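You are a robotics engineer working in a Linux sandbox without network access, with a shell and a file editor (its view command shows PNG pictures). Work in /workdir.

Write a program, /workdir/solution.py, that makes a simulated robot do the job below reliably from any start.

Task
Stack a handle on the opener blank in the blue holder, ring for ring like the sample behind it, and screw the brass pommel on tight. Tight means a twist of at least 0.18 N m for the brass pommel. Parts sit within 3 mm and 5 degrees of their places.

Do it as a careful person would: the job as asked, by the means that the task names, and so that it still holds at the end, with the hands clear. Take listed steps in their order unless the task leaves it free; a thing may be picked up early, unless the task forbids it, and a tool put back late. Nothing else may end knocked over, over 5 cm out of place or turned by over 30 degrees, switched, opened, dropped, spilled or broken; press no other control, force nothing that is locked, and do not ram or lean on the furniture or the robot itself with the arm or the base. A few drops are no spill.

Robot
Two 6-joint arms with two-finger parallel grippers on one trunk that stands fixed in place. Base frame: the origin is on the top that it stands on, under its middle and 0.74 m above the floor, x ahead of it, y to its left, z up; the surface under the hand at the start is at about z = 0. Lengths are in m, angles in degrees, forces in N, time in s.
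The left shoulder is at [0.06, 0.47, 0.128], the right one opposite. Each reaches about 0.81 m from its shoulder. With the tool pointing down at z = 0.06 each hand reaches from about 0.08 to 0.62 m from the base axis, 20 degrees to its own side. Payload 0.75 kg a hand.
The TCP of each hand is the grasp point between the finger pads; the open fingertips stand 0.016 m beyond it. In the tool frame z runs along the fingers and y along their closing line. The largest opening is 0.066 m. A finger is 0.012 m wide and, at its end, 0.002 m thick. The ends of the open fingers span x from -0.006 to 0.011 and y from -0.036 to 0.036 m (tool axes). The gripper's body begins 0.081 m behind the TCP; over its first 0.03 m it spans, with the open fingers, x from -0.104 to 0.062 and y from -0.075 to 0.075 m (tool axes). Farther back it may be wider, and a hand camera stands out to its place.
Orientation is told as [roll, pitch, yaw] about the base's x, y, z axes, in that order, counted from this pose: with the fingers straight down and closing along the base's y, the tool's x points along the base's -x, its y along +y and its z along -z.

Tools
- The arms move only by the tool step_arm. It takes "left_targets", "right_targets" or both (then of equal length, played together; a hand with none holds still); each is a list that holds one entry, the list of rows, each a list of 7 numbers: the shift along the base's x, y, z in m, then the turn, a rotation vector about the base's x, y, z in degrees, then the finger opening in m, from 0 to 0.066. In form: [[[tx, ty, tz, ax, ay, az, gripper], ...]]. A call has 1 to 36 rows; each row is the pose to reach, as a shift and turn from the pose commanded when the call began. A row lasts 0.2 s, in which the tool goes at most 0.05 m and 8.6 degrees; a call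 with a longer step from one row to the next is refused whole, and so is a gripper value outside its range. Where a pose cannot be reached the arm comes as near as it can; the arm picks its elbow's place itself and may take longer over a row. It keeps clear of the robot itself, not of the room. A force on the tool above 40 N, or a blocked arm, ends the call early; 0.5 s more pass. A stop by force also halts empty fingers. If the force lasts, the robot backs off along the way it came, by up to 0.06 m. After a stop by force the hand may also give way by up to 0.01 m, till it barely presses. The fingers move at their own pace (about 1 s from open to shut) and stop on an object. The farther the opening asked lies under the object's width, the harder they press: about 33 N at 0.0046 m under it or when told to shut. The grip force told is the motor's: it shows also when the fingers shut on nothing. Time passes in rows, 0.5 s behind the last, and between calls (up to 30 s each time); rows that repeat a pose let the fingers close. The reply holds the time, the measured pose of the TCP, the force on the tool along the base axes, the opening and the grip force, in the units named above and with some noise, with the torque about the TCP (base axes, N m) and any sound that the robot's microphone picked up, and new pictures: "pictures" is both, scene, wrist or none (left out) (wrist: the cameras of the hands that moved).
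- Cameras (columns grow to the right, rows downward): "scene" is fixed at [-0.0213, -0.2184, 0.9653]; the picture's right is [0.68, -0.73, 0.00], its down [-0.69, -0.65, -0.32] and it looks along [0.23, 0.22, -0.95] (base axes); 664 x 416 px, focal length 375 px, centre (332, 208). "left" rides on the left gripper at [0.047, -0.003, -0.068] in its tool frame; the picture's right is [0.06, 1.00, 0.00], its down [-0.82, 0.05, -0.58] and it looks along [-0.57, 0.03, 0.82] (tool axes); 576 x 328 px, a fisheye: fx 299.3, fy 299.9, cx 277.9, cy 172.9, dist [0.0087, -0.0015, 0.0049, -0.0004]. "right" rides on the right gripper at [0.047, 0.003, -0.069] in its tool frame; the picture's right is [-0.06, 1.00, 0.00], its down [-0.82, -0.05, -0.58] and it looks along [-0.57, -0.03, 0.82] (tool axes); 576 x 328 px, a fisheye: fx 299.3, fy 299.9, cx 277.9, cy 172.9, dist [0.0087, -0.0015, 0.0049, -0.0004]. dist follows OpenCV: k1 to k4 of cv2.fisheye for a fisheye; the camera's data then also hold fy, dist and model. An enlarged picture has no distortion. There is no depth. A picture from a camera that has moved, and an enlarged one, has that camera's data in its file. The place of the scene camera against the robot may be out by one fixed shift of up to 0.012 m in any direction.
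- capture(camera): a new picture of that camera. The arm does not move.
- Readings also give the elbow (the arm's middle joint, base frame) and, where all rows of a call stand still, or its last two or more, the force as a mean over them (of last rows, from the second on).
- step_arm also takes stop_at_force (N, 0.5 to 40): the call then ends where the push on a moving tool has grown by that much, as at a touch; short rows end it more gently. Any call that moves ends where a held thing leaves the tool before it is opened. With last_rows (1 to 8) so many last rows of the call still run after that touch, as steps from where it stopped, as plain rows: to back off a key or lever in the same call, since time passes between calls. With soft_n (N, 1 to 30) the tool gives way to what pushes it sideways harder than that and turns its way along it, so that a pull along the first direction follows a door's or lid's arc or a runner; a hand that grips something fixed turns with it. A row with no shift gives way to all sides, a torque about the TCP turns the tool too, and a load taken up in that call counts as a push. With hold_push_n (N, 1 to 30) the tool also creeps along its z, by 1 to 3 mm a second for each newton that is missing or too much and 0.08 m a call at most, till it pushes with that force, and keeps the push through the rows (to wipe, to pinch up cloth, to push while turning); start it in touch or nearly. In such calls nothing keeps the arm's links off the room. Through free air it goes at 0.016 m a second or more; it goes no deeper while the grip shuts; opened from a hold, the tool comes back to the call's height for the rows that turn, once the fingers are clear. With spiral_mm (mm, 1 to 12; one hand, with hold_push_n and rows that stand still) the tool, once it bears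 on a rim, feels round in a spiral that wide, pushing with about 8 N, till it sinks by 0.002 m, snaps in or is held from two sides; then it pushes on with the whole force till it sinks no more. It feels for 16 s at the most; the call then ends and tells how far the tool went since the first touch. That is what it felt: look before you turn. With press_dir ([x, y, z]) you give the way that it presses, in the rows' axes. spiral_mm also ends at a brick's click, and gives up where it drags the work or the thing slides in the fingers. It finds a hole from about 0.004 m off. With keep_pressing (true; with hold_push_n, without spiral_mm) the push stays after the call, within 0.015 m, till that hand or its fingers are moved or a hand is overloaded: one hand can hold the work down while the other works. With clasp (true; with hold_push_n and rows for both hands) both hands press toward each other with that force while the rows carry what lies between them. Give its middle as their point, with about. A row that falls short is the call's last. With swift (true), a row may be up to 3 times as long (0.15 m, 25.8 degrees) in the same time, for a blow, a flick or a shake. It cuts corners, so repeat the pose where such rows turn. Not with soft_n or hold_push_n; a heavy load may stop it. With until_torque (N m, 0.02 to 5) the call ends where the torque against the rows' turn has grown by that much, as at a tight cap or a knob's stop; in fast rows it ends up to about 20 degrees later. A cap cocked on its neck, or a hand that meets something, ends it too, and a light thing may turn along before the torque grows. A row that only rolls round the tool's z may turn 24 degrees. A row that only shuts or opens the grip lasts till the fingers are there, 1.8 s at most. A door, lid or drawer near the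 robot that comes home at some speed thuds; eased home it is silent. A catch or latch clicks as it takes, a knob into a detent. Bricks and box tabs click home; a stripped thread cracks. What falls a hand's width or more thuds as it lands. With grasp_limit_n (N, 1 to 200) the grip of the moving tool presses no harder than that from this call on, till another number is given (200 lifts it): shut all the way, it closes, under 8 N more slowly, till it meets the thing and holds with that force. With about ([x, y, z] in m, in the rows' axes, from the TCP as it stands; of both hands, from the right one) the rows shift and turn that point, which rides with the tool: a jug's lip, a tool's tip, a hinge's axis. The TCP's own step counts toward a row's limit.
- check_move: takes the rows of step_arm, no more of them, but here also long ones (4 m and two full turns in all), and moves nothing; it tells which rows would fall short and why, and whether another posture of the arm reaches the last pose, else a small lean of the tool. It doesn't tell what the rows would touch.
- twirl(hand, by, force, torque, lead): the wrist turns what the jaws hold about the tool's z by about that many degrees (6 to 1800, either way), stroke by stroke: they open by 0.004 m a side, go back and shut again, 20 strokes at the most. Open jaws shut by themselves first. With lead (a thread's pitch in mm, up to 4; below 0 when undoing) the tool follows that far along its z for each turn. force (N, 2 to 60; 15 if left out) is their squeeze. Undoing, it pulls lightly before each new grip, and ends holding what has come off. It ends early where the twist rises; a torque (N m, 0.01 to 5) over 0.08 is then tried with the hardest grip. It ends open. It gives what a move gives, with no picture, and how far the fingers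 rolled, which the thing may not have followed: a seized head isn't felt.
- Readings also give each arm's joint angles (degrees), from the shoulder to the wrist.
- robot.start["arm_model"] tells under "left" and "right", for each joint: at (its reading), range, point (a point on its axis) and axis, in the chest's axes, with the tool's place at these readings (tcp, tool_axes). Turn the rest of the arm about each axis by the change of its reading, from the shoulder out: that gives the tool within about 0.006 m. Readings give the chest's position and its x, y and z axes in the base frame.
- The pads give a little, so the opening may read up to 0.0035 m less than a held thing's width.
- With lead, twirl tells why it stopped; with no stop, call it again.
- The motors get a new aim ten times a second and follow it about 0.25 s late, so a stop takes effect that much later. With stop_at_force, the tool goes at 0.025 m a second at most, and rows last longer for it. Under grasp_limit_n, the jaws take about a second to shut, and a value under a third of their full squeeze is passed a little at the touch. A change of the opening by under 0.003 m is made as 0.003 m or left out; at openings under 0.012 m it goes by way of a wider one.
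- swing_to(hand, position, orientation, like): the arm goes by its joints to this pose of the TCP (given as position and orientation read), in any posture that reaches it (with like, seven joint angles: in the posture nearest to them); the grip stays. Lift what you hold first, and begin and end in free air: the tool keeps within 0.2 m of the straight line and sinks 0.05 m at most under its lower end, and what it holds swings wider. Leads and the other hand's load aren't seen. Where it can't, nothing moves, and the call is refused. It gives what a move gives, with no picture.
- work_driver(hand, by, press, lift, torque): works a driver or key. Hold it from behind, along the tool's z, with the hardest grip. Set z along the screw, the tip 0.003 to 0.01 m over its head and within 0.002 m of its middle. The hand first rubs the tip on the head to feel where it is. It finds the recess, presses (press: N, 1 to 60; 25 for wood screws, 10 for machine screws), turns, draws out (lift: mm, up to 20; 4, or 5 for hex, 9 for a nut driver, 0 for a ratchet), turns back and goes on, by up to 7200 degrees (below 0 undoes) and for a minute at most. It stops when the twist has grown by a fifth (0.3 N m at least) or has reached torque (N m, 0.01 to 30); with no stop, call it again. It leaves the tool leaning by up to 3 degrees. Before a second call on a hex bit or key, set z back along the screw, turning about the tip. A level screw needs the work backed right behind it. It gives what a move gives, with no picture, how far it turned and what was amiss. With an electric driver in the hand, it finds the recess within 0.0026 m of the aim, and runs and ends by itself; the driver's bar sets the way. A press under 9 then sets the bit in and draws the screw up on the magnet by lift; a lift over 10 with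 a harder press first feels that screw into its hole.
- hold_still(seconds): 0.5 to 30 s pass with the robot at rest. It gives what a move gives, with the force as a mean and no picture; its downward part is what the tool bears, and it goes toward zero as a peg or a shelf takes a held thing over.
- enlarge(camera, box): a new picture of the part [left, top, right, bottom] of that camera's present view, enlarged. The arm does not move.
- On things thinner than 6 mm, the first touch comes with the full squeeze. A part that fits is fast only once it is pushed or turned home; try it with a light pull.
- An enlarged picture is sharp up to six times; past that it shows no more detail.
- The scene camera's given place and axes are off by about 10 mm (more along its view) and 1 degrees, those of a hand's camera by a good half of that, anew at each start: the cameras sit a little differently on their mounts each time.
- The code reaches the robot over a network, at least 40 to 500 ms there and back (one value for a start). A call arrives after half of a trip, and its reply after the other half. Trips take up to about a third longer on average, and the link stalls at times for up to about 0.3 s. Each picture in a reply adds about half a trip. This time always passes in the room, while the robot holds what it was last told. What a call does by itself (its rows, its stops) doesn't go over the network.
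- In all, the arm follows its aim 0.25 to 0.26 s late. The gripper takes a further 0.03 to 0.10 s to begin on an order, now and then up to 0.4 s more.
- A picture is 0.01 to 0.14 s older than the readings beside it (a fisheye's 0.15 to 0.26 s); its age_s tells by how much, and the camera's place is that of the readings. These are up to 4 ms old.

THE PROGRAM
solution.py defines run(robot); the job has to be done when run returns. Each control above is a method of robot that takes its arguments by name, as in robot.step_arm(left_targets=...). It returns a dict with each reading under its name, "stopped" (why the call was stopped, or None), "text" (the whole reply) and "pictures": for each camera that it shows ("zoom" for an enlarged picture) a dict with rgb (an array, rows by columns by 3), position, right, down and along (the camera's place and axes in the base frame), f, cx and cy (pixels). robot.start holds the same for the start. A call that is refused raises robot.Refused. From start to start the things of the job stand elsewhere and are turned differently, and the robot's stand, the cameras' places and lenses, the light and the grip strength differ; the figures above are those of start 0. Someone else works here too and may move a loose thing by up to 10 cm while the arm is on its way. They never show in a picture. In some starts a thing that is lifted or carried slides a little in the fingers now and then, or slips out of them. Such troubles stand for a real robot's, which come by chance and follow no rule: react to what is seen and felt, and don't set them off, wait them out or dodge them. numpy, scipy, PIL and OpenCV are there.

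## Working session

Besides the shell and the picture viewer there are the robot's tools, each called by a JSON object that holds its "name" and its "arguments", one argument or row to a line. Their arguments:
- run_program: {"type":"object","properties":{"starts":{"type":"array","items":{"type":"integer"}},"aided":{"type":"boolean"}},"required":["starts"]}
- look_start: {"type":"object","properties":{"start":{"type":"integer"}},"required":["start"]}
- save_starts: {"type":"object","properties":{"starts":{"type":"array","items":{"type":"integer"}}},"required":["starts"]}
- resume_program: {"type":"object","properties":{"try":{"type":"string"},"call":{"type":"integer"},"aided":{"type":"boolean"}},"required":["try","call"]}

Start 0 reads:
t: 0.0
left_position: [0.2752, 0.2237, 0.3262]
left_orientation: [0.4, 0.4, 0.0]
left_contact_force: [0.0, -0.6, 0.6]
left_wrist_torque: [-0.01, -0.02, -0.01]
left_finger_gap: 0.0659
left_gripper_force: 0.0
left_joint angles: [48.9, -2.9, 0.0, 74.4, 0.0, 109.1, 48.8]
left_elbow: [0.089, 0.437, 0.431]
right_position: [0.287, -0.0445, 0.2694]
right_orientation: [-0.7, 0.4, 0.1]
right_contact_force: [0.1, -0.6, -0.7]
right_wrist_torque: [-0.04, 0.0, 0.0]
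right_finger_gap: 0.0659
right_gripper_force: 0.0
right_joint angles: [61.9, 31.9, 0.0, 35.0, 0.0, 113.9, 61.8]
right_elbow: [0.1581, -0.286, 0.351]
chest position: [-0.0001, -0.0001, 0.128]
chest axes: [[1.0, -0.0002, 0.0], [0.0002, 1.0, 0.0], [0.0, 0.0, 1.0]]
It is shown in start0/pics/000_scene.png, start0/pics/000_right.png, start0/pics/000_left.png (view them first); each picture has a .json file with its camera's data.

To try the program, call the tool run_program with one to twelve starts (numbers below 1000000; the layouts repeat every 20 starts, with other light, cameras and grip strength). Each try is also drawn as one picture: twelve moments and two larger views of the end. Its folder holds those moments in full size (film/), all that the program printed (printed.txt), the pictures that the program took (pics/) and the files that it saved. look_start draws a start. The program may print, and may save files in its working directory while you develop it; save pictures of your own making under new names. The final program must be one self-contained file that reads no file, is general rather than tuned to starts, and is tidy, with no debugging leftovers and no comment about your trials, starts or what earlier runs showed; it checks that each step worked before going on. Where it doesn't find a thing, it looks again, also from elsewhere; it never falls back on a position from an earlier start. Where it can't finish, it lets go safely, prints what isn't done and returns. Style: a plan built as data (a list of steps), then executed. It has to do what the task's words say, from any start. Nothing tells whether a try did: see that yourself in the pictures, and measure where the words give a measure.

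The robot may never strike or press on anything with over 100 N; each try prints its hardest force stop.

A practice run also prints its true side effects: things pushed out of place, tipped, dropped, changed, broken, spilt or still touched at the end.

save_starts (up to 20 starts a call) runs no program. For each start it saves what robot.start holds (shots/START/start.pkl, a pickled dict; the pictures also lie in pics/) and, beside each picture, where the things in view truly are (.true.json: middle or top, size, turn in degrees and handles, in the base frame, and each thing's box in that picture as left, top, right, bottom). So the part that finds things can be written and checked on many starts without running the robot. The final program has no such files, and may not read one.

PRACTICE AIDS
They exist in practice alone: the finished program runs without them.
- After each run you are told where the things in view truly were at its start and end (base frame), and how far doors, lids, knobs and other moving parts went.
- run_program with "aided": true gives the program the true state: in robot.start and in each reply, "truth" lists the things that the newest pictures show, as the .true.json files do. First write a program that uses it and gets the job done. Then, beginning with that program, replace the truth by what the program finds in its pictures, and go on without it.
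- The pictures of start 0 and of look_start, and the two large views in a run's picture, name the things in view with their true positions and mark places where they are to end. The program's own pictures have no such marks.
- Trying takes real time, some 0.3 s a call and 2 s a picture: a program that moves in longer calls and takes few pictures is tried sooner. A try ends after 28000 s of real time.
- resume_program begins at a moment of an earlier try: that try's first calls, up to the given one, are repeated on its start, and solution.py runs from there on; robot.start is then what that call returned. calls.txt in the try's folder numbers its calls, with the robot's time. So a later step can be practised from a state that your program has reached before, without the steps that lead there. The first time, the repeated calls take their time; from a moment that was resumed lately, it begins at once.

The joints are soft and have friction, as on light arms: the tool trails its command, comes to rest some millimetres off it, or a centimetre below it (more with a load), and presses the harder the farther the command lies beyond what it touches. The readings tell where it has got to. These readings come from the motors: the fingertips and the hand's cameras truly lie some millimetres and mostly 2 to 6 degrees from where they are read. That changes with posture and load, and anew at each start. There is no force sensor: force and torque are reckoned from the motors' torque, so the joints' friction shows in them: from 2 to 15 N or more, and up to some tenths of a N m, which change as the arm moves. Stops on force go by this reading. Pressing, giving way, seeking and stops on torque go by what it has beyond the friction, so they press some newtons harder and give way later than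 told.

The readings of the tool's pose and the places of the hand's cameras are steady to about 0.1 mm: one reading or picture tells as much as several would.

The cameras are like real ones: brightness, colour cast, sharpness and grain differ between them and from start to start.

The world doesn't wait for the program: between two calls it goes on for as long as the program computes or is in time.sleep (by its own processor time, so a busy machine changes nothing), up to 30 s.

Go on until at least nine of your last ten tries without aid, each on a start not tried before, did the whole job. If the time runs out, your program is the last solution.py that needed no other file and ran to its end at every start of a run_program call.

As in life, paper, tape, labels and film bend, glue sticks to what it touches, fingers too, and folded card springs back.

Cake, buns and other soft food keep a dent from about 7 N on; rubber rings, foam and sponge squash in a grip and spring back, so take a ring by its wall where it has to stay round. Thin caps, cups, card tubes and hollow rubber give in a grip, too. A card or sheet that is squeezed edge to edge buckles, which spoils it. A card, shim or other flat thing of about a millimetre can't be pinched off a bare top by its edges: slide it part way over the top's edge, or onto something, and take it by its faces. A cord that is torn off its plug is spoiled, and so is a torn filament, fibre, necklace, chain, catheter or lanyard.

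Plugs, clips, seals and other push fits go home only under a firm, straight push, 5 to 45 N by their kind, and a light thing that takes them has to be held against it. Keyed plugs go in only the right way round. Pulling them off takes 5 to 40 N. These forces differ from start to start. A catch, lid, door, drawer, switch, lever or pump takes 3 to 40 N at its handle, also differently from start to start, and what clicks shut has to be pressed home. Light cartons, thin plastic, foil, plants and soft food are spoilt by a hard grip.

```bash
cd /workdir; ls -laR . | head -60; for f in start0/pics/*.json; do echo $f; cat $f; echo; done; nproc; free -g; python3 -V
```

```text
.:
total 16
drwxr-xr-x  4 agent agent 4096 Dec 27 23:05 .
drwxr-xr-x 22 root  root  4096 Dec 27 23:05 ..
drwxr-xr-x  2 agent agent 4096 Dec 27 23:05 pics
drwxr-xr-x  3 agent agent 4096 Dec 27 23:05 start0

./pics:
total 8
drwxr-xr-x 2 agent agent 4096 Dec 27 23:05 .
drwxr-xr-x 4 agent agent 4096 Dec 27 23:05 ..

./start0:
total 12
drwxr-xr-x 3 agent agent 4096 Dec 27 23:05 .
drwxr-xr-x 4 agent agent 4096 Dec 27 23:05 ..
drwxr-xr-x 2 agent agent 4096 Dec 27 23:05 pics

./start0/pics:
total 948
drwxr-xr-x 2 agent agent   4096 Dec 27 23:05 .
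drwxr-xr-x 3 agent agent   4096 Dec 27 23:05 ..
-rw-r--r-- 1 agent agent    272 Jan  1  1970 000_left.json
-rw-r--r-- 1 agent agent 249438 Jan  1  1970 000_left.png
-rw-r--r-- 1 agent agent    278 Jan  1  1970 000_right.json
-rw-r--r-- 1 agent agent 249054 Jan  1  1970 000_right.png
-rw-r--r-- 1 agent agent    198 Jan  1  1970 000_scene.json
-rw-r--r-- 1 agent agent 449201 Jan  1  1970 000_scene.png
start0/pics/000_left.json
{"position": [0.2283, 0.22, 0.3953], "right": [-0.061, 0.9981, 0.0078], "down": [0.8198, 0.0457, 0.5707], "along": [0.5692, 0.0413, -0.8211], "f": 299.3, "cx": 277.9, "cy": 172.9, "fy": 299.9, "dist": [0.0087, -0.0015, 0.0049, -0.0004], "model": "fisheye", "age_s": 0.209}
start0/pics/000_right.json
{"position": [0.2408, -0.0411, 0.3378], "right": [0.0575, 0.9983, -0.0116], "down": [0.8199, -0.0405, 0.5711], "along": [0.5696, -0.0424, -0.8208], "f": 299.3, "cx": 277.9, "cy": 172.9, "fy": 299.9, "dist": [0.0087, -0.0015, 0.0049, -0.0004], "model": "fisheye", "age_s": 0.224}
start0/pics/000_scene.json
{"position": [-0.0213, -0.2184, 0.9653], "right": [0.6831, -0.7303, 0.0], "down": [-0.6917, -0.6471, -0.3206], "along": [0.2341, 0.219, -0.9472], "f": 374.7, "cx": 332.0, "cy": 208.0, "age_s": 0.08}
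2
               total        used        free      shared  buff/cache   available
Mem:               3           0           3           0           0           3
Swap:              0           0           0
Python 3.13.15
```

View /workdir/start0/pics/000_scene.png

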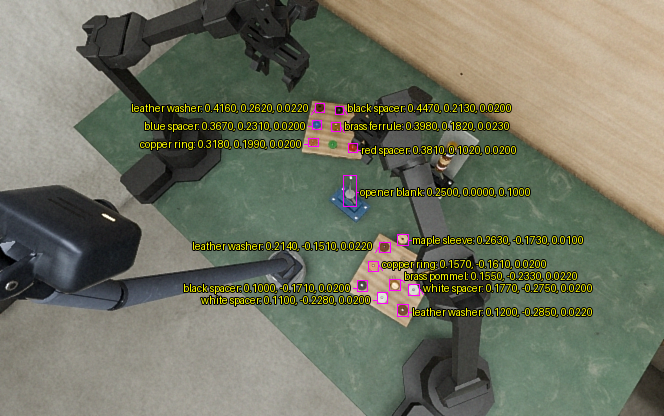

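View /workdir/start0/pics/000_right.png

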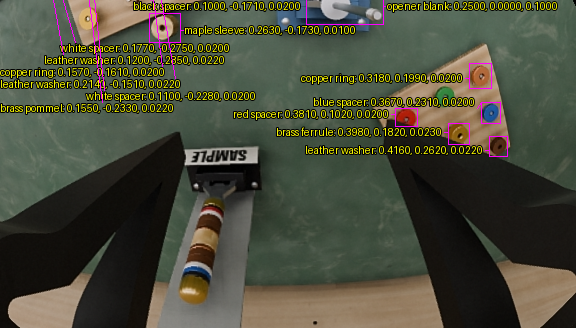

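View /workdir/start0/pics/000_left.png

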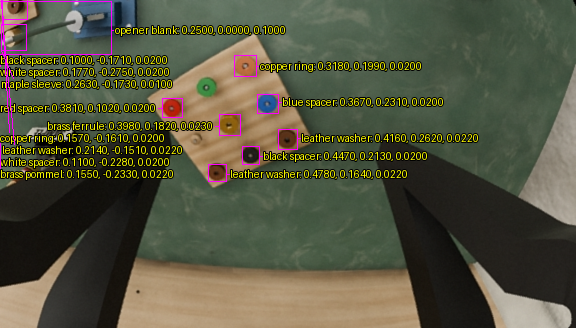

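{"name": "save_starts", "arguments": {
  "starts": [0,1,2,3,4,5,6,7,8,9,10,11,12,13,14,15,16,17,18,19]
}}

```text
shots/0: start.pkl, pics/000_scene.true.json, pics/000_right.true.json, pics/000_left.true.json
shots/1: start.pkl, pics/000_scene.true.json, pics/000_right.true.json, pics/000_left.true.json
shots/2: start.pkl, pics/000_scene.true.json, pics/000_right.true.json, pics/000_left.true.json
shots/3: start.pkl, pics/000_scene.true.json, pics/000_right.true.json, pics/000_left.true.json
shots/4: start.pkl, pics/000_scene.true.json, pics/000_right.true.json, pics/000_left.true.json
shots/5: start.pkl, pics/000_scene.true.json, pics/000_right.true.json, pics/000_left.true.json
shots/6: start.pkl, pics/000_scene.true.json, pics/000_right.true.json, pics/000_left.true.json
shots/7: start.pkl, pics/000_scene.true.json, pics/000_right.true.json, pics/000_left.true.json
shots/8: start.pkl, pics/000_scene.true.json, pics/000_right.true.json, pics/000_left.true.json
shots/9: start.pkl, pics/000_scene.true.json, pics/000_right.true.json, pics/000_left.true.json
shots/10: start.pkl, pics/000_scene.true.json, pics/000_right.true.json, pics/000_left.true.json
shots/11: start.pkl, pics/000_scene.true.json, pics/000_right.true.json, pics/000_left.true.json
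shots/12: start.pkl, pics/000_scene.true.json, pics/000_right.true.json, pics/000_left.true.json
shots/13: start.pkl, pics/000_scene.true.json, pics/000_right.true.json, pics/000_left.true.json
shots/14: start.pkl, pics/000_scene.true.json, pics/000_right.true.json, pics/000_left.true.json
shots/15: start.pkl, pics/000_scene.true.json, pics/000_right.true.json, pics/000_left.true.json
shots/16: start.pkl, pics/000_scene.true.json, pics/000_right.true.json, pics/000_left.true.json
shots/17: start.pkl, pics/000_scene.true.json, pics/000_right.true.json, pics/000_left.true.json
shots/18: start.pkl, pics/000_scene.true.json, pics/000_right.true.json, pics/000_left.true.json
shots/19: start.pkl, pics/000_scene.true.json, pics/000_right.true.json, pics/000_left.true.json
```

{"name": "look_start", "arguments": {
  "start": 1
}}

```text
t: 0.0
left_position: [0.29, 0.3022, 0.3101]
left_orientation: [0.2, 0.4, -0.1]
left_contact_force: [-0.6, -0.1, -0.5]
left_wrist_torque: [0.01, 0.05, -0.01]
left_finger_gap: 0.066
left_gripper_force: 0.0
left_joint angles: [36.1, -12.0, 0.0, 87.3, 0.0, 105.1, 36.0]
left_elbow: [0.057, 0.472, 0.4339]
right_position: [0.3001, -0.4702, 0.326]
right_orientation: [-0.1, 0.4, -0.2]
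right_contact_force: [-0.1, 0.4, 0.1]
right_wrist_torque: [0.01, -0.04, 0.0]
right_finger_gap: 0.066
right_gripper_force: 0.0
right_joint angles: [0.1, -19.3, 0.0, 90.8, -0.1, 108.9, 0.2]
right_elbow: [0.0171, -0.47, 0.431]
chest position: [0.0, 0.0, 0.1279]
chest axes: [[1.0, 0.0, 0.0], [0.0, 1.0, 0.0], [0.0, 0.0, 1.0]]
pictures: runs/002_start1/pics/000_scene.png, runs/002_start1/pics/000_right.png, runs/002_start1/pics/000_left.png
```

```bash
cd /workdir; ls -R shots/0 runs; python3 -c "
import pickle,json
d=pickle.load(open('shots/0/start.pkl','rb'))
for k,v in d.items():
    if k=='pictures':
        for c,p in v.items(): print(c,{a:(b.shape if a=='rgb' else b) for a,b in p.items()})
    else: print(k,':',v)
"; cat shots/0/pics/000_scene.true.json; pip list 2>/dev/null
```

```text
runs:
002_start1

runs/002_start1:
pics

runs/002_start1/pics:
000_left.json
000_left.png
000_right.json
000_right.png
000_scene.json
000_scene.png

shots/0:
pics
start.pkl

shots/0/pics:
000_left.json
000_left.png
000_left.true.json
000_right.json
000_right.png
000_right.true.json
000_scene.json
000_scene.png
000_scene.true.json
stopped : None
text : t: 0.0
left_position: [0.2752, 0.2237, 0.3262]
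left_orientation: [0.4, 0.4, 0.0]
left_contact_force: [0.0, -0.6, 0.6]
left_wrist_torque: [-0.01, -0.02, -0.01]
left_finger_gap: 0.0659
left_gripper_force: 0.0
left_joint angles: [48.9, -2.9, 0.0, 74.4, 0.0, 109.1, 48.8]
left_elbow: [0.089, 0.437, 0.431]
right_position: [0.287, -0.0445, 0.2694]
right_orientation: [-0.7, 0.4, 0.1]
right_contact_force: [0.1, -0.6, -0.7]
right_wrist_torque: [-0.04, 0.0, 0.0]
right_finger_gap: 0.0659
right_gripper_force: 0.0
right_joint angles: [61.9, 31.9, 0.0, 35.0, 0.0, 113.9, 61.8]
right_elbow: [0.1581, -0.286, 0.351]
chest position: [-0.0001, -0.0001, 0.128]
chest axes: [[1.0, -0.0002, 0.0], [0.0002, 1.0, 0.0], [0.0, 0.0, 1.0]]
t : 0.0
left_position : [0.2752, 0.2237, 0.3262]
left_orientation : [0.4, 0.4, 0.0]
left_contact_force : [0.0, -0.6, 0.6]
left_wrist_torque : [-0.01, -0.02, -0.01]
left_finger_gap : 0.0659
left_gripper_force : 0.0
left_joint angles : [48.9, -2.9, 0.0, 74.4, 0.0, 109.1, 48.8]
left_elbow : [0.089, 0.437, 0.431]
right_position : [0.287, -0.0445, 0.2694]
right_orientation : [-0.7, 0.4, 0.1]
right_contact_force : [0.1, -0.6, -0.7]
right_wrist_torque : [-0.04, 0.0, 0.0]
right_finger_gap : 0.0659
right_gripper_force : 0.0
right_joint angles : [61.9, 31.9, 0.0, 35.0, 0.0, 113.9, 61.8]
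right_elbow : [0.1581, -0.286, 0.351]
chest position : [-0.0001, -0.0001, 0.128]
chest axes : [[1.0, -0.0002, 0.0], [0.0002, 1.0, 0.0], [0.0, 0.0, 1.0]]
scene {'position': array([-0.0213, -0.2184,  0.9653]), 'right': array([ 0.6831, -0.7303,  0.    ]), 'down': array([-0.6917, -0.6471, -0.3206]), 'along': array([ 0.2341,  0.219 , -0.9472]), 'f': 374.7, 'cx': 332.0, 'cy': 208.0, 'age_s': 0.08, 'rgb': (416, 664, 3)}
right {'position': array([ 0.2408, -0.0411,  0.3378]), 'right': array([ 0.0575,  0.9983, -0.0116]), 'down': array([ 0.8199, -0.0405,  0.5711]), 'along': array([ 0.5696, -0.0424, -0.8208]), 'f': 299.3, 'cx': 277.9, 'cy': 172.9, 'fy': 299.9, 'dist': array([ 0.0087, -0.0015,  0.0049, -0.0004]), 'model': 'fisheye', 'age_s': 0.224, 'rgb': (328, 576, 3)}
left {'position': array([0.2283, 0.22  , 0.3953]), 'right': array([-0.061 ,  0.9981,  0.0078]), 'down': array([0.8198, 0.0457, 0.5707]), 'along': array([ 0.5692,  0.0413, -0.8211]), 'f': 299.3, 'cx': 277.9, 'cy': 172.9, 'fy': 299.9, 'dist': array([ 0.0087, -0.0015,  0.0049, -0.0004]), 'model': 'fisheye', 'age_s': 0.209, 'rgb': (328, 576, 3)}
arm_model : {'left': {'at': [48.85, -2.88, 0.0, 74.35, 0.05, 109.11, 48.84], 'range': [[-175.0, 175.0], [-104.0, 70.0], [0.0, 0.0], [2.0, 178.0], [-175.0, 175.0], [-105.0, 126.0], [-175.0, 175.0]], 'point': [[0.06, 0.47, -0.048], [0.06, 0.47, 0.0], [0.06, 0.47, 0.0], [0.0892, 0.4366, 0.3026], [0.214, 0.2938, 0.3662], [0.2764, 0.2224, 0.398], [0.2756, 0.2231, 0.2933]], 'axis': [[0.0, 0.0, -1.0], [0.753, 0.658, 0.0], [0.0, 0.0, 0.0], [0.753, 0.658, 0.0], [-0.6239, 0.714, -0.3178], [0.7532, 0.6578, -0.0007], [0.0072, -0.0071, 0.9999]], 'slides': [False, False, False, False, False, False, False], 'tcp': [0.275, 0.2238, 0.1983], 'tool_axes': [[-1.0, -0.0003, 0.0064], [-0.0002, 1.0, 0.0071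], [-0.0064, 0.0071, -1.0]]}, 'right': {'at': [61.93, 31.89, 0.0, 35.02, 0.04, 113.88, 61.83], 'range': [[-175.0, 175.0], [-104.0, 70.0], [0.0, 0.0], [2.0, 178.0], [-175.0, 175.0], [-105.0, 126.0], [-175.0, 175.0]], 'point': [[0.06, -0.47, -0.048], [0.06, -0.47, 0.0], [0.06, -0.47, 0.0], [0.1584, -0.2856, 0.2233], [0.245, -0.1232, 0.3017], [0.2882, -0.0421, 0.341], [0.2875, -0.0433, 0.2362]], 'axis': [[0.0, 0.0, 1.0], [-0.8823, 0.4706, 0.0], [0.0, 0.0, 0.0], [-0.8823, 0.4706, 0.0], [0.4329, 0.8117, 0.3922], [-0.8825, 0.4704, 0.0006], [-0.007, -0.0119, -0.9999]], 'slides': [False, False, False, False, False, False, False], 'tcp': [0.2869, -0.0444, 0.1412], 'tool_axes': [[-1.0, -0.0012, 0.0062], [-0.0012, 0.9999, -0.0119], [-0.0062, -0.0119, -0.9999]]}}
{"time_s": 0.0, "things": [{"name": "brass ferrule", "centre": [0.398, 0.182, 0.023], "size": [0.026, 0.026, 0.011], "yaw": -57.0, "tilt": 0, "foot_top_z": [0.017, 0.028], "box": [331, 122, 340, 131]}, {"name": "black spacer", "centre": [0.1, -0.171, 0.02], "size": [0.026, 0.026, 0.005], "yaw": -80.0, "tilt": 0, "foot_top_z": [0.017, 0.022], "box": [357, 280, 367, 291]}, {"name": "red spacer", "centre": [0.381, 0.102, 0.02], "size": [0.026, 0.026, 0.005], "yaw": -57.0, "tilt": 0, "foot_top_z": [0.017, 0.022], "box": [348, 143, 357, 152]}, {"name": "white spacer", "centre": [0.177, -0.275, 0.02], "size": [0.026, 0.026, 0.005], "yaw": -80.0, "tilt": 0, "foot_top_z": [0.017, 0.022], "box": [408, 284, 419, 295]}, {"name": "leather washer", "centre": [0.416, 0.262, 0.022], "size": [0.026, 0.026, 0.009], "yaw": -57.0, "tilt": 0, "foot_top_z": [0.017, 0.026], "box": [315, 103, 324, 112]}, {"name": "leather washer", "centre": [0.12, -0.285, 0.022], "size": [0.026, 0.026, 0.009], "yaw": -80.0, "tilt": 0, "foot_top_z": [0.017, 0.026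], "box": [397, 304, 408, 316]}, {"name": "copper ring", "centre": [0.318, 0.199, 0.02], "size": [0.026, 0.026, 0.005], "yaw": -57.0, "tilt": 0, "foot_top_z": [0.017, 0.022], "box": [308, 138, 318, 146]}, {"name": "maple sleeve", "centre": [0.263, -0.173, 0.01], "size": [0.026, 0.026, 0.02], "yaw": 101.0, "tilt": 0, "foot_top_z": [0.0, 0.02], "box": [397, 234, 408, 245]}, {"name": "copper ring", "centre": [0.157, -0.161, 0.02], "size": [0.026, 0.026, 0.005], "yaw": -80.0, "tilt": 0, "foot_top_z": [0.017, 0.022], "box": [368, 261, 378, 271]}, {"name": "leather washer", "centre": [0.478, 0.164, 0.022], "size": [0.026, 0.026, 0.009], "yaw": -57.0, "tilt": 0, "foot_top_z": [0.017, 0.026]}, {"name": "leather washer", "centre": [0.214, -0.151, 0.022], "size": [0.026, 0.026, 0.009], "yaw": -80.0, "tilt": 0, "foot_top_z": [0.017, 0.026], "box": [379, 242, 390, 252]}, {"name": "white spacer", "centre": [0.11, -0.228, 0.02], "size": [0.026, 0.026, 0.005], "yaw": -80.0, "tilt": 0, "foot_top_z": [0.017, 0.022], "box": [377, 292, 387, 303]}, {"name": "blue spacer", "centre": [0.367, 0.231, 0.02], "size": [0.026, 0.026, 0.005], "yaw": -57.0, "tilt": 0, "foot_top_z": [0.017, 0.022], "box": [312, 120, 321, 129]}, {"name": "black spacer", "centre": [0.447, 0.213, 0.02], "size": [0.026, 0.026, 0.005], "yaw": -57.0, "tilt": 0, "foot_top_z": [0.017, 0.022], "box": [335, 106, 343, 114]}, {"name": "brass pommel", "centre": [0.155, -0.233, 0.022], "size": [0.026, 0.026, 0.018], "yaw": 95.0, "tilt": 23, "foot_top_z": [0.006, 0.037], "box": [389, 279, 400, 290]}, {"name": "opener blank", "centre": [0.25, 0.0, 0.1], "size": [0.042, 0.025, 0.183], "yaw": -90.0, "tilt": 0, "foot_top_z": [0.008, 0.192], "box": [343, 175, 356, 206]}]}
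```

View /workdir/runs/002_start1/pics/000_scene.png

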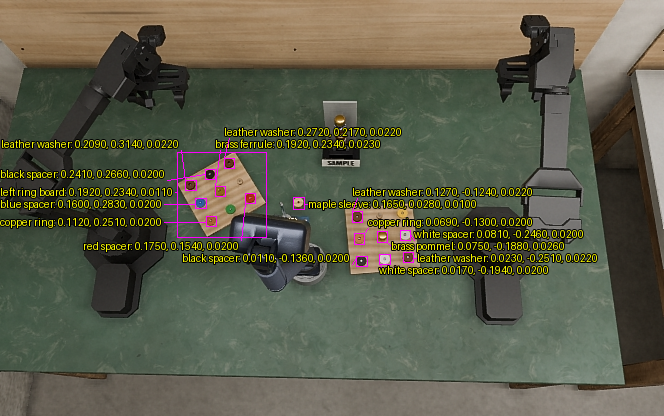

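```bash
cd /workdir; mkdir -p tmp; python3 -c "
import pickle,json,numpy as np
from PIL import Image, ImageDraw
for g in range(0,20,6):
    W=Image.new('RGB',(664*2,416*3))
    for i in range(g,min(g+6,20)):
        d=pickle.load(open(f'shots/{i}/start.pkl','rb'))
        im=Image.fromarray(d['pictures']['scene']['rgb']); ImageDraw.Draw(im).text((5,5),str(i),fill='yellow')
        W.paste(im,(664*((i-g)%2),416*((i-g)//2)))
    W.save(f'tmp/sheet{g}.png')
for i in range(20):
    d=pickle.load(open(f'shots/{i}/start.pkl','rb'))
    print(i,d['pictures']['scene']['position'],d['pictures']['scene']['f'],d['pictures']['scene']['rgb'].shape,d['left_position'],d['right_position'],d['arm_model']['left']['point'][1],d['chest position'], d['pictures']['left']['f'],d['pictures']['left']['rgb'].shape,d['pictures']['left'].get('model'))
"
```

```text
0 [-0.0213 -0.2184  0.9653] 374.7 (416, 664, 3) [0.2752, 0.2237, 0.3262] [0.287, -0.0445, 0.2694] [0.06, 0.47, 0.0] [-0.0001, -0.0001, 0.128] 299.3 (328, 576, 3) fisheye
1 [-0.3346 -0.1082  1.3968] 571.5 (416, 664, 3) [0.29, 0.3022, 0.3101] [0.3001, -0.4702, 0.326] [0.06, 0.47, 0.0] [0.0, 0.0, 0.1279] 299.3 (328, 576, 3) fisheye
2 [-0.1557  0.0188  1.1402] 476.5 (416, 664, 3) [0.3735, 0.4239, 0.2717] [0.3004, -0.4697, 0.3262] [0.06, 0.47, 0.0] [-0.0, -0.0002, 0.128] 299.3 (328, 576, 3) fisheye
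3 [-0.1434 -0.24    1.3117] 571.5 (416, 664, 3) [0.3269, 0.1364, 0.2701] [0.3359, -0.1129, 0.2694] [0.06, 0.47, 0.0] [-0.0, 0.0001, 0.128] 299.3 (328, 576, 3) fisheye
4 [-0.0366 -0.1803  1.0521] 522.7 (416, 664, 3) [0.3327, 0.3465, 0.3109] [0.3007, -0.4701, 0.3263] [0.06, 0.47, 0.0] [0.0001, -0.0001, 0.128] 299.3 (328, 576, 3) fisheye
5 [ 0.0042 -0.0051  1.0421] 555.8 (416, 664, 3) [0.272, 0.2271, 0.3072] [0.3006, -0.4703, 0.3263] [0.06, 0.47, 0.0] [-0.0001, 0.0, 0.1281] 299.3 (328, 576, 3) fisheye
6 [-0.1615 -0.2813  1.0132] 442.8 (416, 664, 3) [0.2765, 0.314, 0.3544] [0.3001, -0.4701, 0.3262] [0.06, 0.47, 0.0] [0.0001, -0.0001, 0.1278] 299.3 (328, 576, 3) fisheye
7 [-0.1738 -0.0736  1.088 ] 532.5 (416, 664, 3) [0.2859, 0.3053, 0.3473] [0.3, -0.4702, 0.326] [0.06, 0.47, 0.0] [0.0001, -0.0, 0.1278] 299.3 (328, 576, 3) fisheye
8 [-0.3451 -0.0153  1.3642] 571.5 (416, 664, 3) [0.2899, 0.3022, 0.3342] [0.3007, -0.47, 0.3261] [0.06, 0.47, 0.0] [-0.0, 0.0001, 0.1279] 299.3 (328, 576, 3) fisheye
9 [-0.0457  0.4911  0.8205] 548.0 (416, 664, 3) [0.354, 0.3285, 0.2714] [0.2835, -0.0638, 0.2695] [0.06, 0.47, 0.0] [0.0001, 0.0, 0.128] 299.3 (328, 576, 3) fisheye
10 [0.4442 0.0492 1.0951] 571.5 (416, 664, 3) [0.3002, 0.4701, 0.3263] [0.3011, -0.4373, 0.3648] [0.06, 0.47, 0.0] [-0.0002, 0.0001, 0.1279] 299.3 (328, 576, 3) fisheye
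11 [-0.3916  0.6443  0.7783] 571.5 (416, 664, 3) [0.3187, 0.1543, 0.2712] [0.2821, -0.0688, 0.2698] [0.06, 0.47, 0.0] [-0.0, -0.0, 0.1278] 299.3 (328, 576, 3) fisheye
12 [-0.0122  0.0923  1.0317] 571.5 (416, 664, 3) [0.2978, 0.3603, 0.2719] [0.3006, -0.4697, 0.3262] [0.06, 0.47, 0.0] [-0.0001, -0.0001, 0.128] 299.3 (328, 576, 3) fisheye
13 [-0.1663 -0.1214  1.0813] 527.6 (416, 664, 3) [0.3384, 0.4528, 0.2724] [0.3001, -0.4701, 0.326] [0.06, 0.47, 0.0] [-0.0001, 0.0, 0.1279] 299.3 (328, 576, 3) fisheye
14 [-0.1184  0.1688  1.0089] 357.2 (416, 664, 3) [0.2582, 0.3292, 0.3383] [0.3005, -0.47, 0.326] [0.06, 0.47, 0.0] [-0.0001, -0.0001, 0.1279] 299.3 (328, 576, 3) fisheye
15 [-0.1409  0.0173  1.1335] 486.3 (416, 664, 3) [0.3677, 0.441, 0.3198] [0.3006, -0.4701, 0.3266] [0.06, 0.47, 0.0] [-0.0001, 0.0001, 0.1278] 299.3 (328, 576, 3) fisheye
16 [-0.2734  0.5199  0.6359] 571.5 (416, 664, 3) [0.2849, 0.2111, 0.2929] [0.2858, -0.0504, 0.2694] [0.06, 0.47, 0.0] [0.0, -0.0002, 0.1282] 299.3 (328, 576, 3) fisheye
17 [-0.0854 -0.0583  1.102 ] 478.3 (416, 664, 3) [0.3213, 0.4979, 0.3477] [0.3005, -0.4696, 0.3261] [0.06, 0.47, 0.0] [-0.0001, 0.0, 0.128] 299.3 (328, 576, 3) fisheye
18 [-0.2953  0.0271  1.4751] 571.5 (416, 664, 3) [0.3956, 0.4389, 0.2713] [0.3004, -0.4698, 0.3261] [0.06, 0.47, 0.0] [0.0002, -0.0, 0.128] 299.3 (328, 576, 3) fisheye
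19 [-0.0934  0.0365  1.0777] 419.2 (416, 664, 3) [0.2761, 0.3624, 0.3307] [0.3008, -0.4701, 0.3264] [0.06, 0.47, 0.0] [-0.0002, -0.0, 0.1279] 299.3 (328, 576, 3) fisheye
```

View /workdir/tmp/sheet0.png

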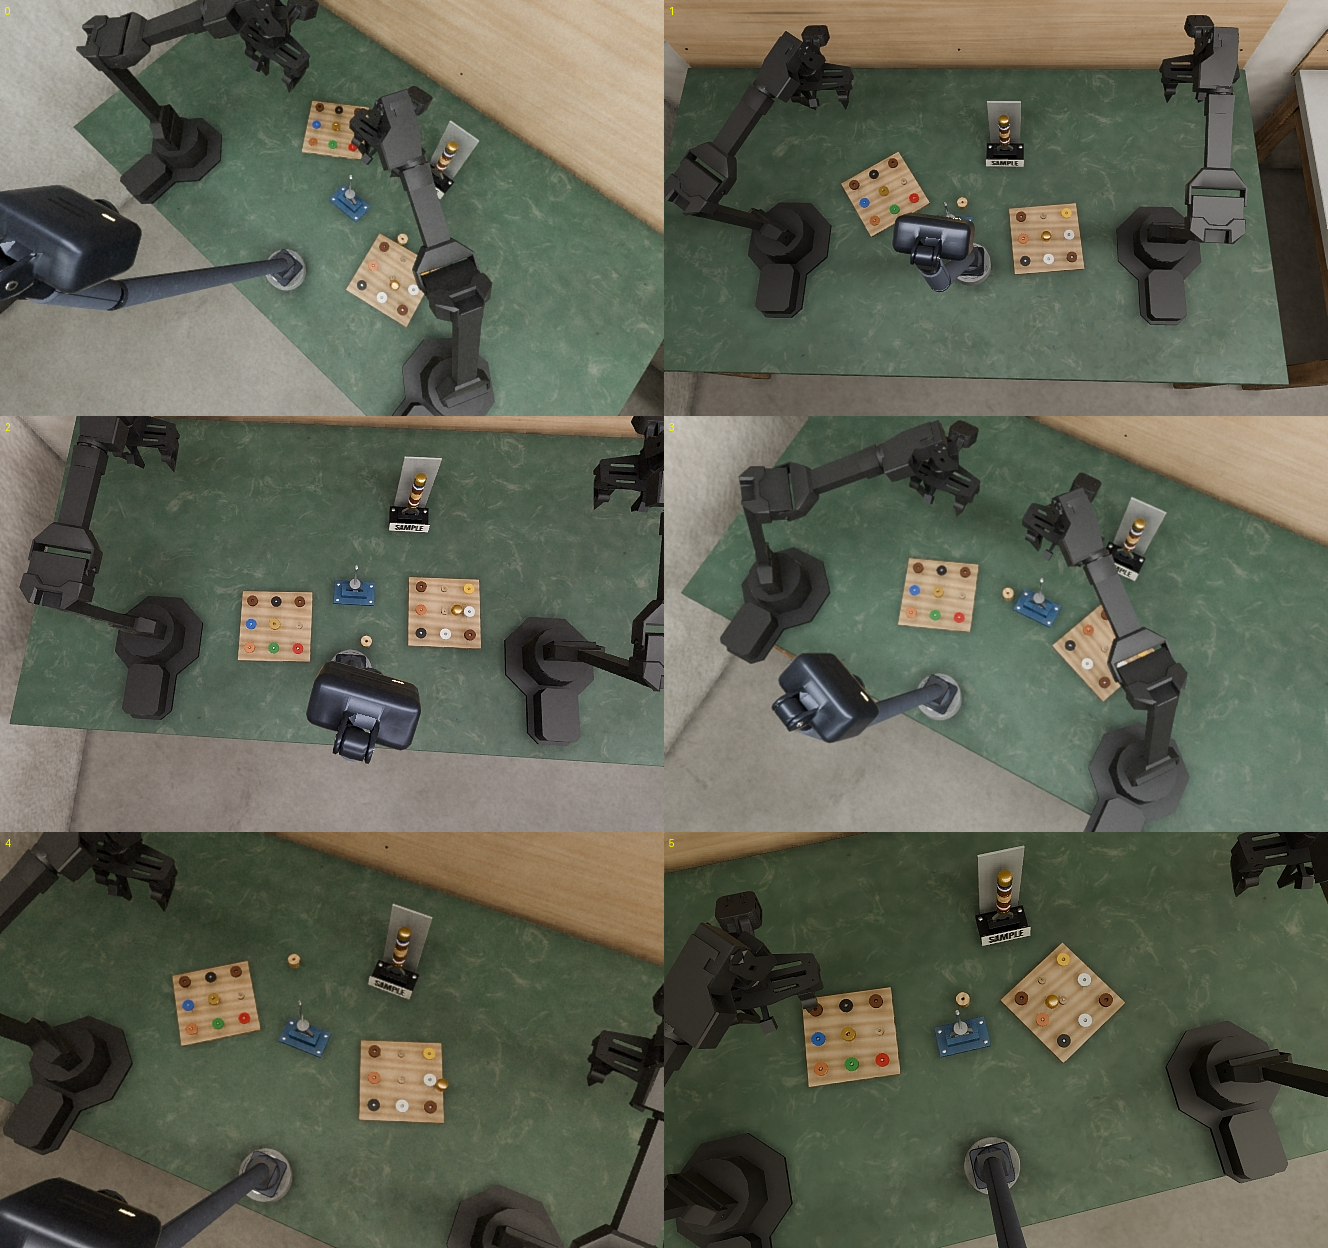

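View /workdir/tmp/sheet6.png

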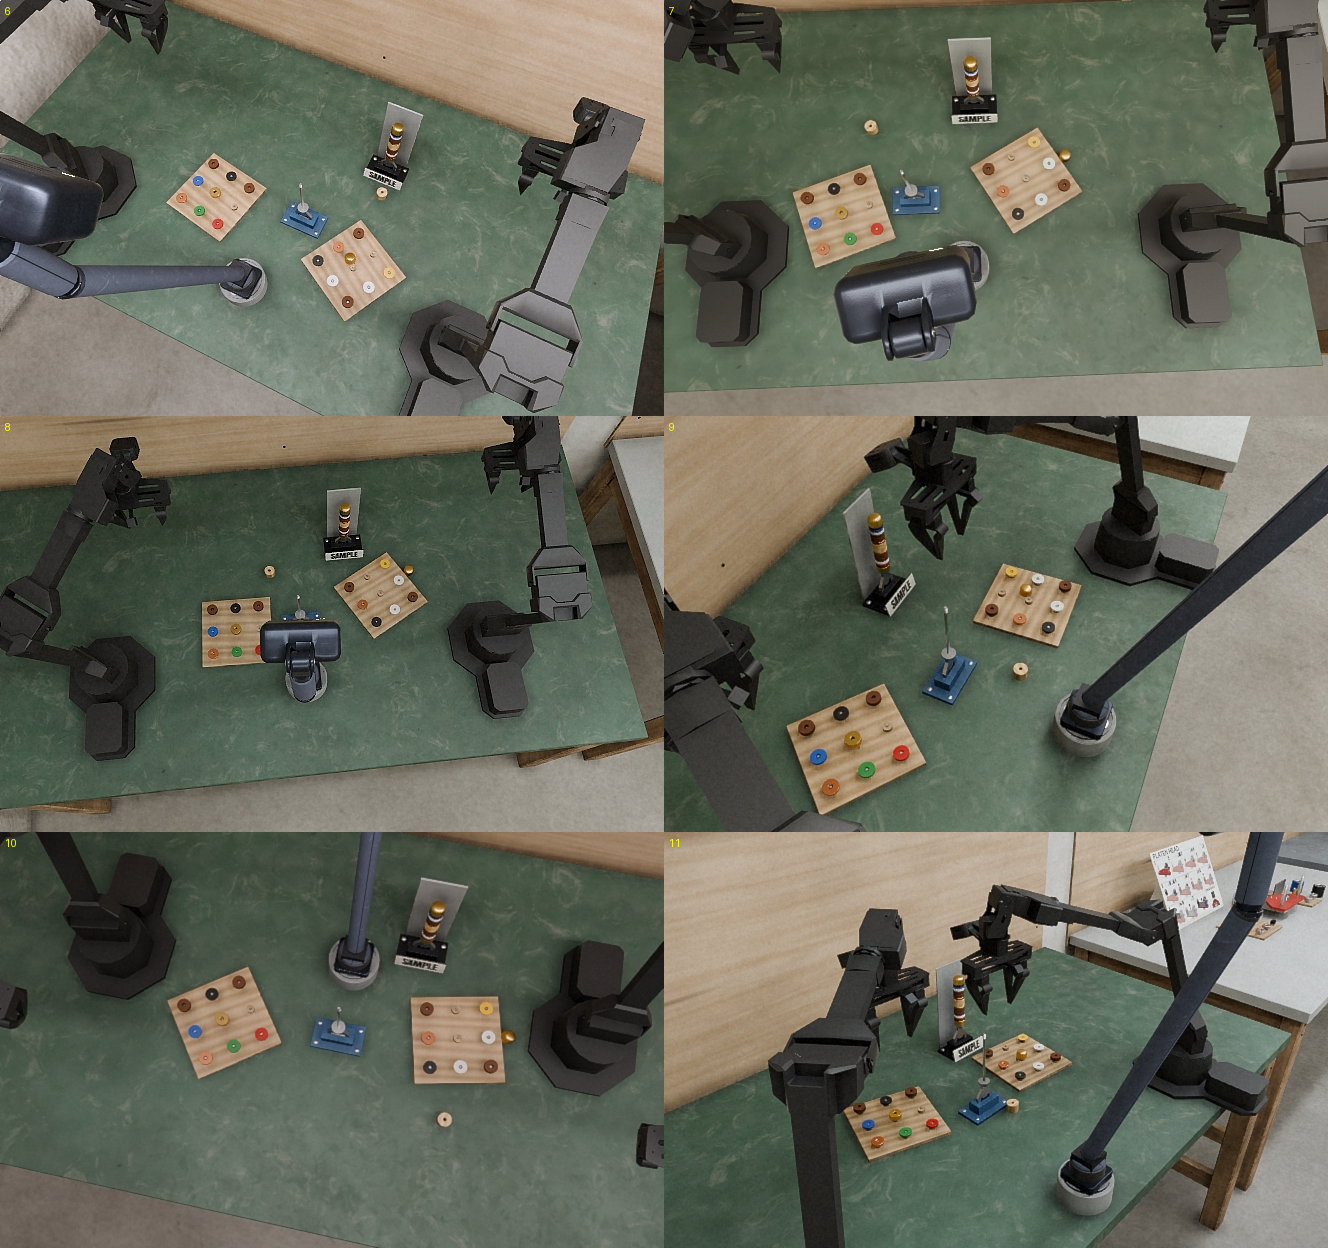

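View /workdir/tmp/sheet12.png

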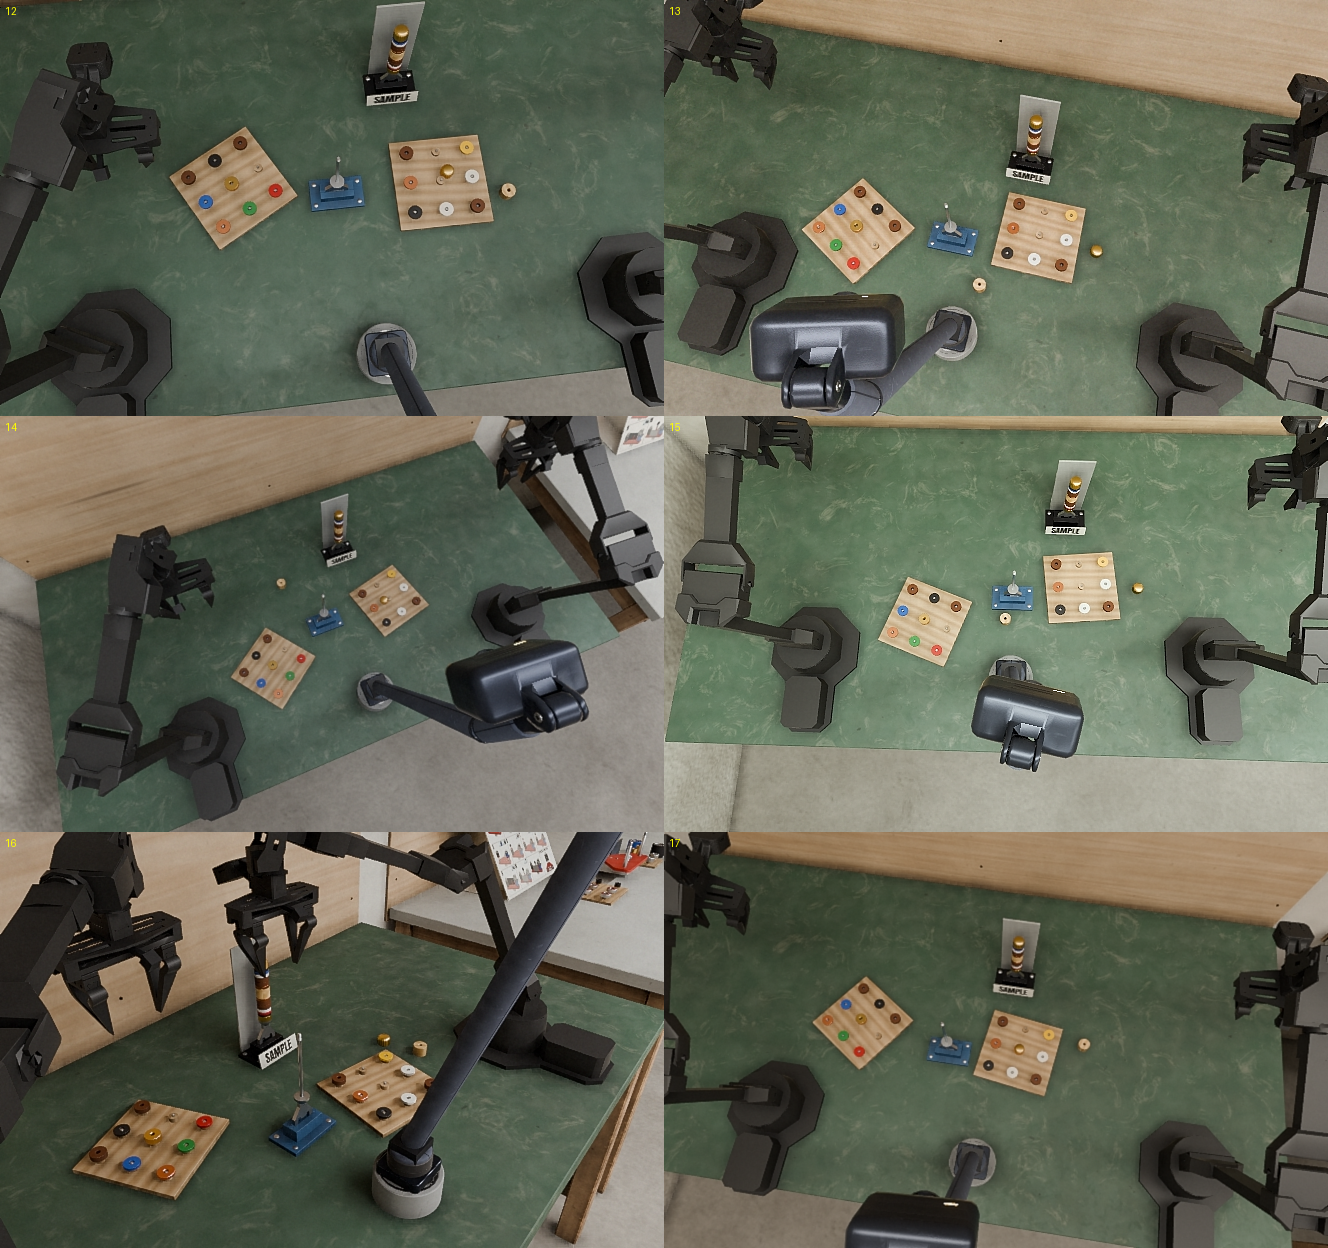

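```bash
cd /workdir; python3 -c "
import pickle,json,numpy as np
for i in range(20):
    T={}
    for c in ['scene','left','right']:
        for t in json.load(open(f'shots/{i}/pics/000_{c}.true.json'))['things']:
            T[(t['name'],tuple(t['centre']))]=t
    print('--',i, len(T))
    for (n,c),t in sorted(T.items()):
        if any(k in n for k in ['pommel','maple','blank','board','sample','holder']) or not any(k in n for k in ['spacer','washer','ring','ferrule']): print('   ',n,c,t['size'],t['yaw'],t['tilt'],t['foot_top_z'], {k:v for k,v in t.items() if k not in ['name','centre','size','yaw','tilt','foot_top_z','box']})
"
```

```text
-- 0 16
    brass pommel (0.155, -0.233, 0.022) [0.026, 0.026, 0.018] 95.0 23 [0.006, 0.037] {}
    maple sleeve (0.263, -0.173, 0.01) [0.026, 0.026, 0.02] 101.0 0 [0.0, 0.02] {}
    opener blank (0.25, 0.0, 0.1) [0.042, 0.025, 0.183] -90.0 0 [0.008, 0.192] {}
-- 1 16
    brass pommel (0.075, -0.188, 0.026) [0.026, 0.026, 0.018] -84.0 0 [0.017, 0.035] {}
    left ring board (0.192, 0.234, 0.011) [0.174, 0.174, 0.021] -57.0 0 [0.0, 0.021] {}
    maple sleeve (0.165, 0.028, 0.01) [0.026, 0.026, 0.02] 125.0 0 [0.0, 0.02] {}
-- 2 16
    brass pommel (0.167, -0.251, 0.018) [0.026, 0.026, 0.018] 70.0 0 [0.009, 0.027] {}
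    maple sleeve (0.077, -0.035, 0.01) [0.026, 0.026, 0.02] -89.0 0 [0.0, 0.02] {}
-- 3 16
    brass pommel (0.254, -0.387, 0.009) [0.026, 0.026, 0.018] 82.0 0 [0.0, 0.018] {}
    maple sleeve (0.297, -0.022, 0.01) [0.026, 0.026, 0.02] 79.0 0 [0.0, 0.02] {}
    opener blank (0.3, -0.1, 0.1) [0.042, 0.025, 0.183] -90.0 0 [0.008, 0.192] {}
-- 4 16
    brass pommel (0.308, -0.259, 0.018) [0.026, 0.026, 0.018] 18.0 0 [0.009, 0.027] {}
    left ring board (0.299, 0.268, 0.011) [0.174, 0.174, 0.021] -55.0 0 [0.0, 0.021] {}
    maple sleeve (0.46, 0.147, 0.01) [0.026, 0.026, 0.02] 1.0 0 [0.0, 0.02] {}
-- 5 16
    brass pommel (0.276, -0.185, 0.018) [0.026, 0.026, 0.018] 122.0 0 [0.009, 0.027] {}
    maple sleeve (0.32, -0.017, 0.01) [0.026, 0.026, 0.02] -174.0 0 [0.0, 0.02] {}
-- 6 16
    brass pommel (0.153, -0.191, 0.022) [0.026, 0.026, 0.018] 121.0 20 [0.008, 0.036] {}
    maple sleeve (0.342, -0.193, 0.01) [0.026, 0.026, 0.02] 171.0 0 [0.0, 0.02] {}
-- 7 16
    brass pommel (0.237, -0.223, 0.009) [0.026, 0.026, 0.018] -119.0 0 [0.0, 0.018] {}
    maple sleeve (0.319, 0.198, 0.01) [0.026, 0.026, 0.02] -10.0 0 [0.0, 0.02] {}
    opener blank (0.15, 0.1, 0.1) [0.042, 0.025, 0.183] -90.0 0 [0.008, 0.192] {}
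-- 8 16
    brass pommel (0.27, -0.293, 0.009) [0.026, 0.026, 0.018] -152.0 0 [0.0, 0.018] {}
    left ring board (0.147, 0.163, 0.011) [0.174, 0.174, 0.021] -91.0 0 [0.0, 0.021] {}
    maple sleeve (0.302, 0.069, 0.01) [0.026, 0.026, 0.02] 54.0 0 [0.0, 0.02] {}
-- 9 16
    brass pommel (0.206, -0.249, 0.018) [0.026, 0.026, 0.018] 126.0 0 [0.009, 0.027] {}
    maple sleeve (0.139, -0.061, 0.01) [0.026, 0.026, 0.02] 167.0 0 [0.0, 0.02] {}
    opener blank (0.25, 0.0, 0.1) [0.042, 0.025, 0.183] -90.0 0 [0.008, 0.192] {}
-- 10 16
    brass pommel (0.084, 0.325, 0.013) [0.026, 0.026, 0.018] -160.0 24 [-0.001, 0.027] {}
    maple sleeve (0.269, 0.228, 0.01) [0.026, 0.026, 0.02] 30.0 0 [0.0, 0.02] {}
-- 11 16
    brass pommel (0.36, -0.243, 0.026) [0.026, 0.026, 0.018] -96.0 0 [0.017, 0.035] {}
    maple sleeve (0.254, -0.091, 0.01) [0.026, 0.026, 0.02] -74.0 0 [0.0, 0.02] {}
    opener blank (0.3, -0.05, 0.1) [0.042, 0.025, 0.183] -90.0 0 [0.008, 0.192] {}
-- 12 16
    brass pommel (0.317, -0.161, 0.018) [0.026, 0.026, 0.018] -103.0 0 [0.009, 0.027] {}
    maple sleeve (0.267, -0.269, 0.01) [0.026, 0.026, 0.02] -133.0 0 [0.0, 0.02] {}
-- 13 16
    brass pommel (0.237, -0.257, 0.009) [0.026, 0.026, 0.018] -39.0 0 [0.0, 0.018] {}
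    maple sleeve (0.11, -0.03, 0.01) [0.026, 0.026, 0.02] -64.0 0 [0.0, 0.02] {}
-- 14 16
    brass pommel (0.243, -0.141, 0.022) [0.026, 0.026, 0.018] 83.0 24 [0.007, 0.037] {}
    left ring board (0.176, 0.236, 0.011) [0.174, 0.174, 0.021] -53.0 0 [0.0, 0.021] {}
    maple sleeve (0.418, 0.128, 0.01) [0.026, 0.026, 0.02] 51.0 0 [0.0, 0.02] {}
-- 15 16
    brass pommel (0.232, -0.308, 0.009) [0.026, 0.026, 0.018] 52.0 0 [0.0, 0.018] {}
    maple sleeve (0.144, 0.016, 0.01) [0.026, 0.026, 0.02] 54.0 0 [0.0, 0.02] {}
-- 16 16
    brass pommel (0.249, -0.3, 0.009) [0.026, 0.026, 0.018] -54.0 0 [0.0, 0.018] {}
    maple sleeve (0.174, -0.315, 0.01) [0.026, 0.026, 0.02] 69.0 0 [0.0, 0.02] {}
    opener blank (0.2, 0.0, 0.1) [0.042, 0.025, 0.183] -90.0 0 [0.008, 0.192] {}
-- 17 16
    brass pommel (0.274, -0.065, 0.026) [0.026, 0.026, 0.018] -98.0 0 [0.017, 0.035] {}
    maple sleeve (0.313, -0.218, 0.01) [0.026, 0.026, 0.02] -171.0 0 [0.0, 0.02] {}
-- 18 16
    brass pommel (0.241, -0.242, 0.018) [0.026, 0.026, 0.018] 150.0 0 [0.009, 0.027] {}
    maple sleeve (0.122, -0.092, 0.01) [0.026, 0.026, 0.02] -1.0 0 [0.0, 0.02] {}
-- 19 16
    brass pommel (0.158, -0.175, 0.018) [0.026, 0.026, 0.018] 161.0 0 [0.009, 0.027] {}
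    maple sleeve (0.386, -0.015, 0.01) [0.026, 0.026, 0.02] 72.0 0 [0.0, 0.02] {}
```

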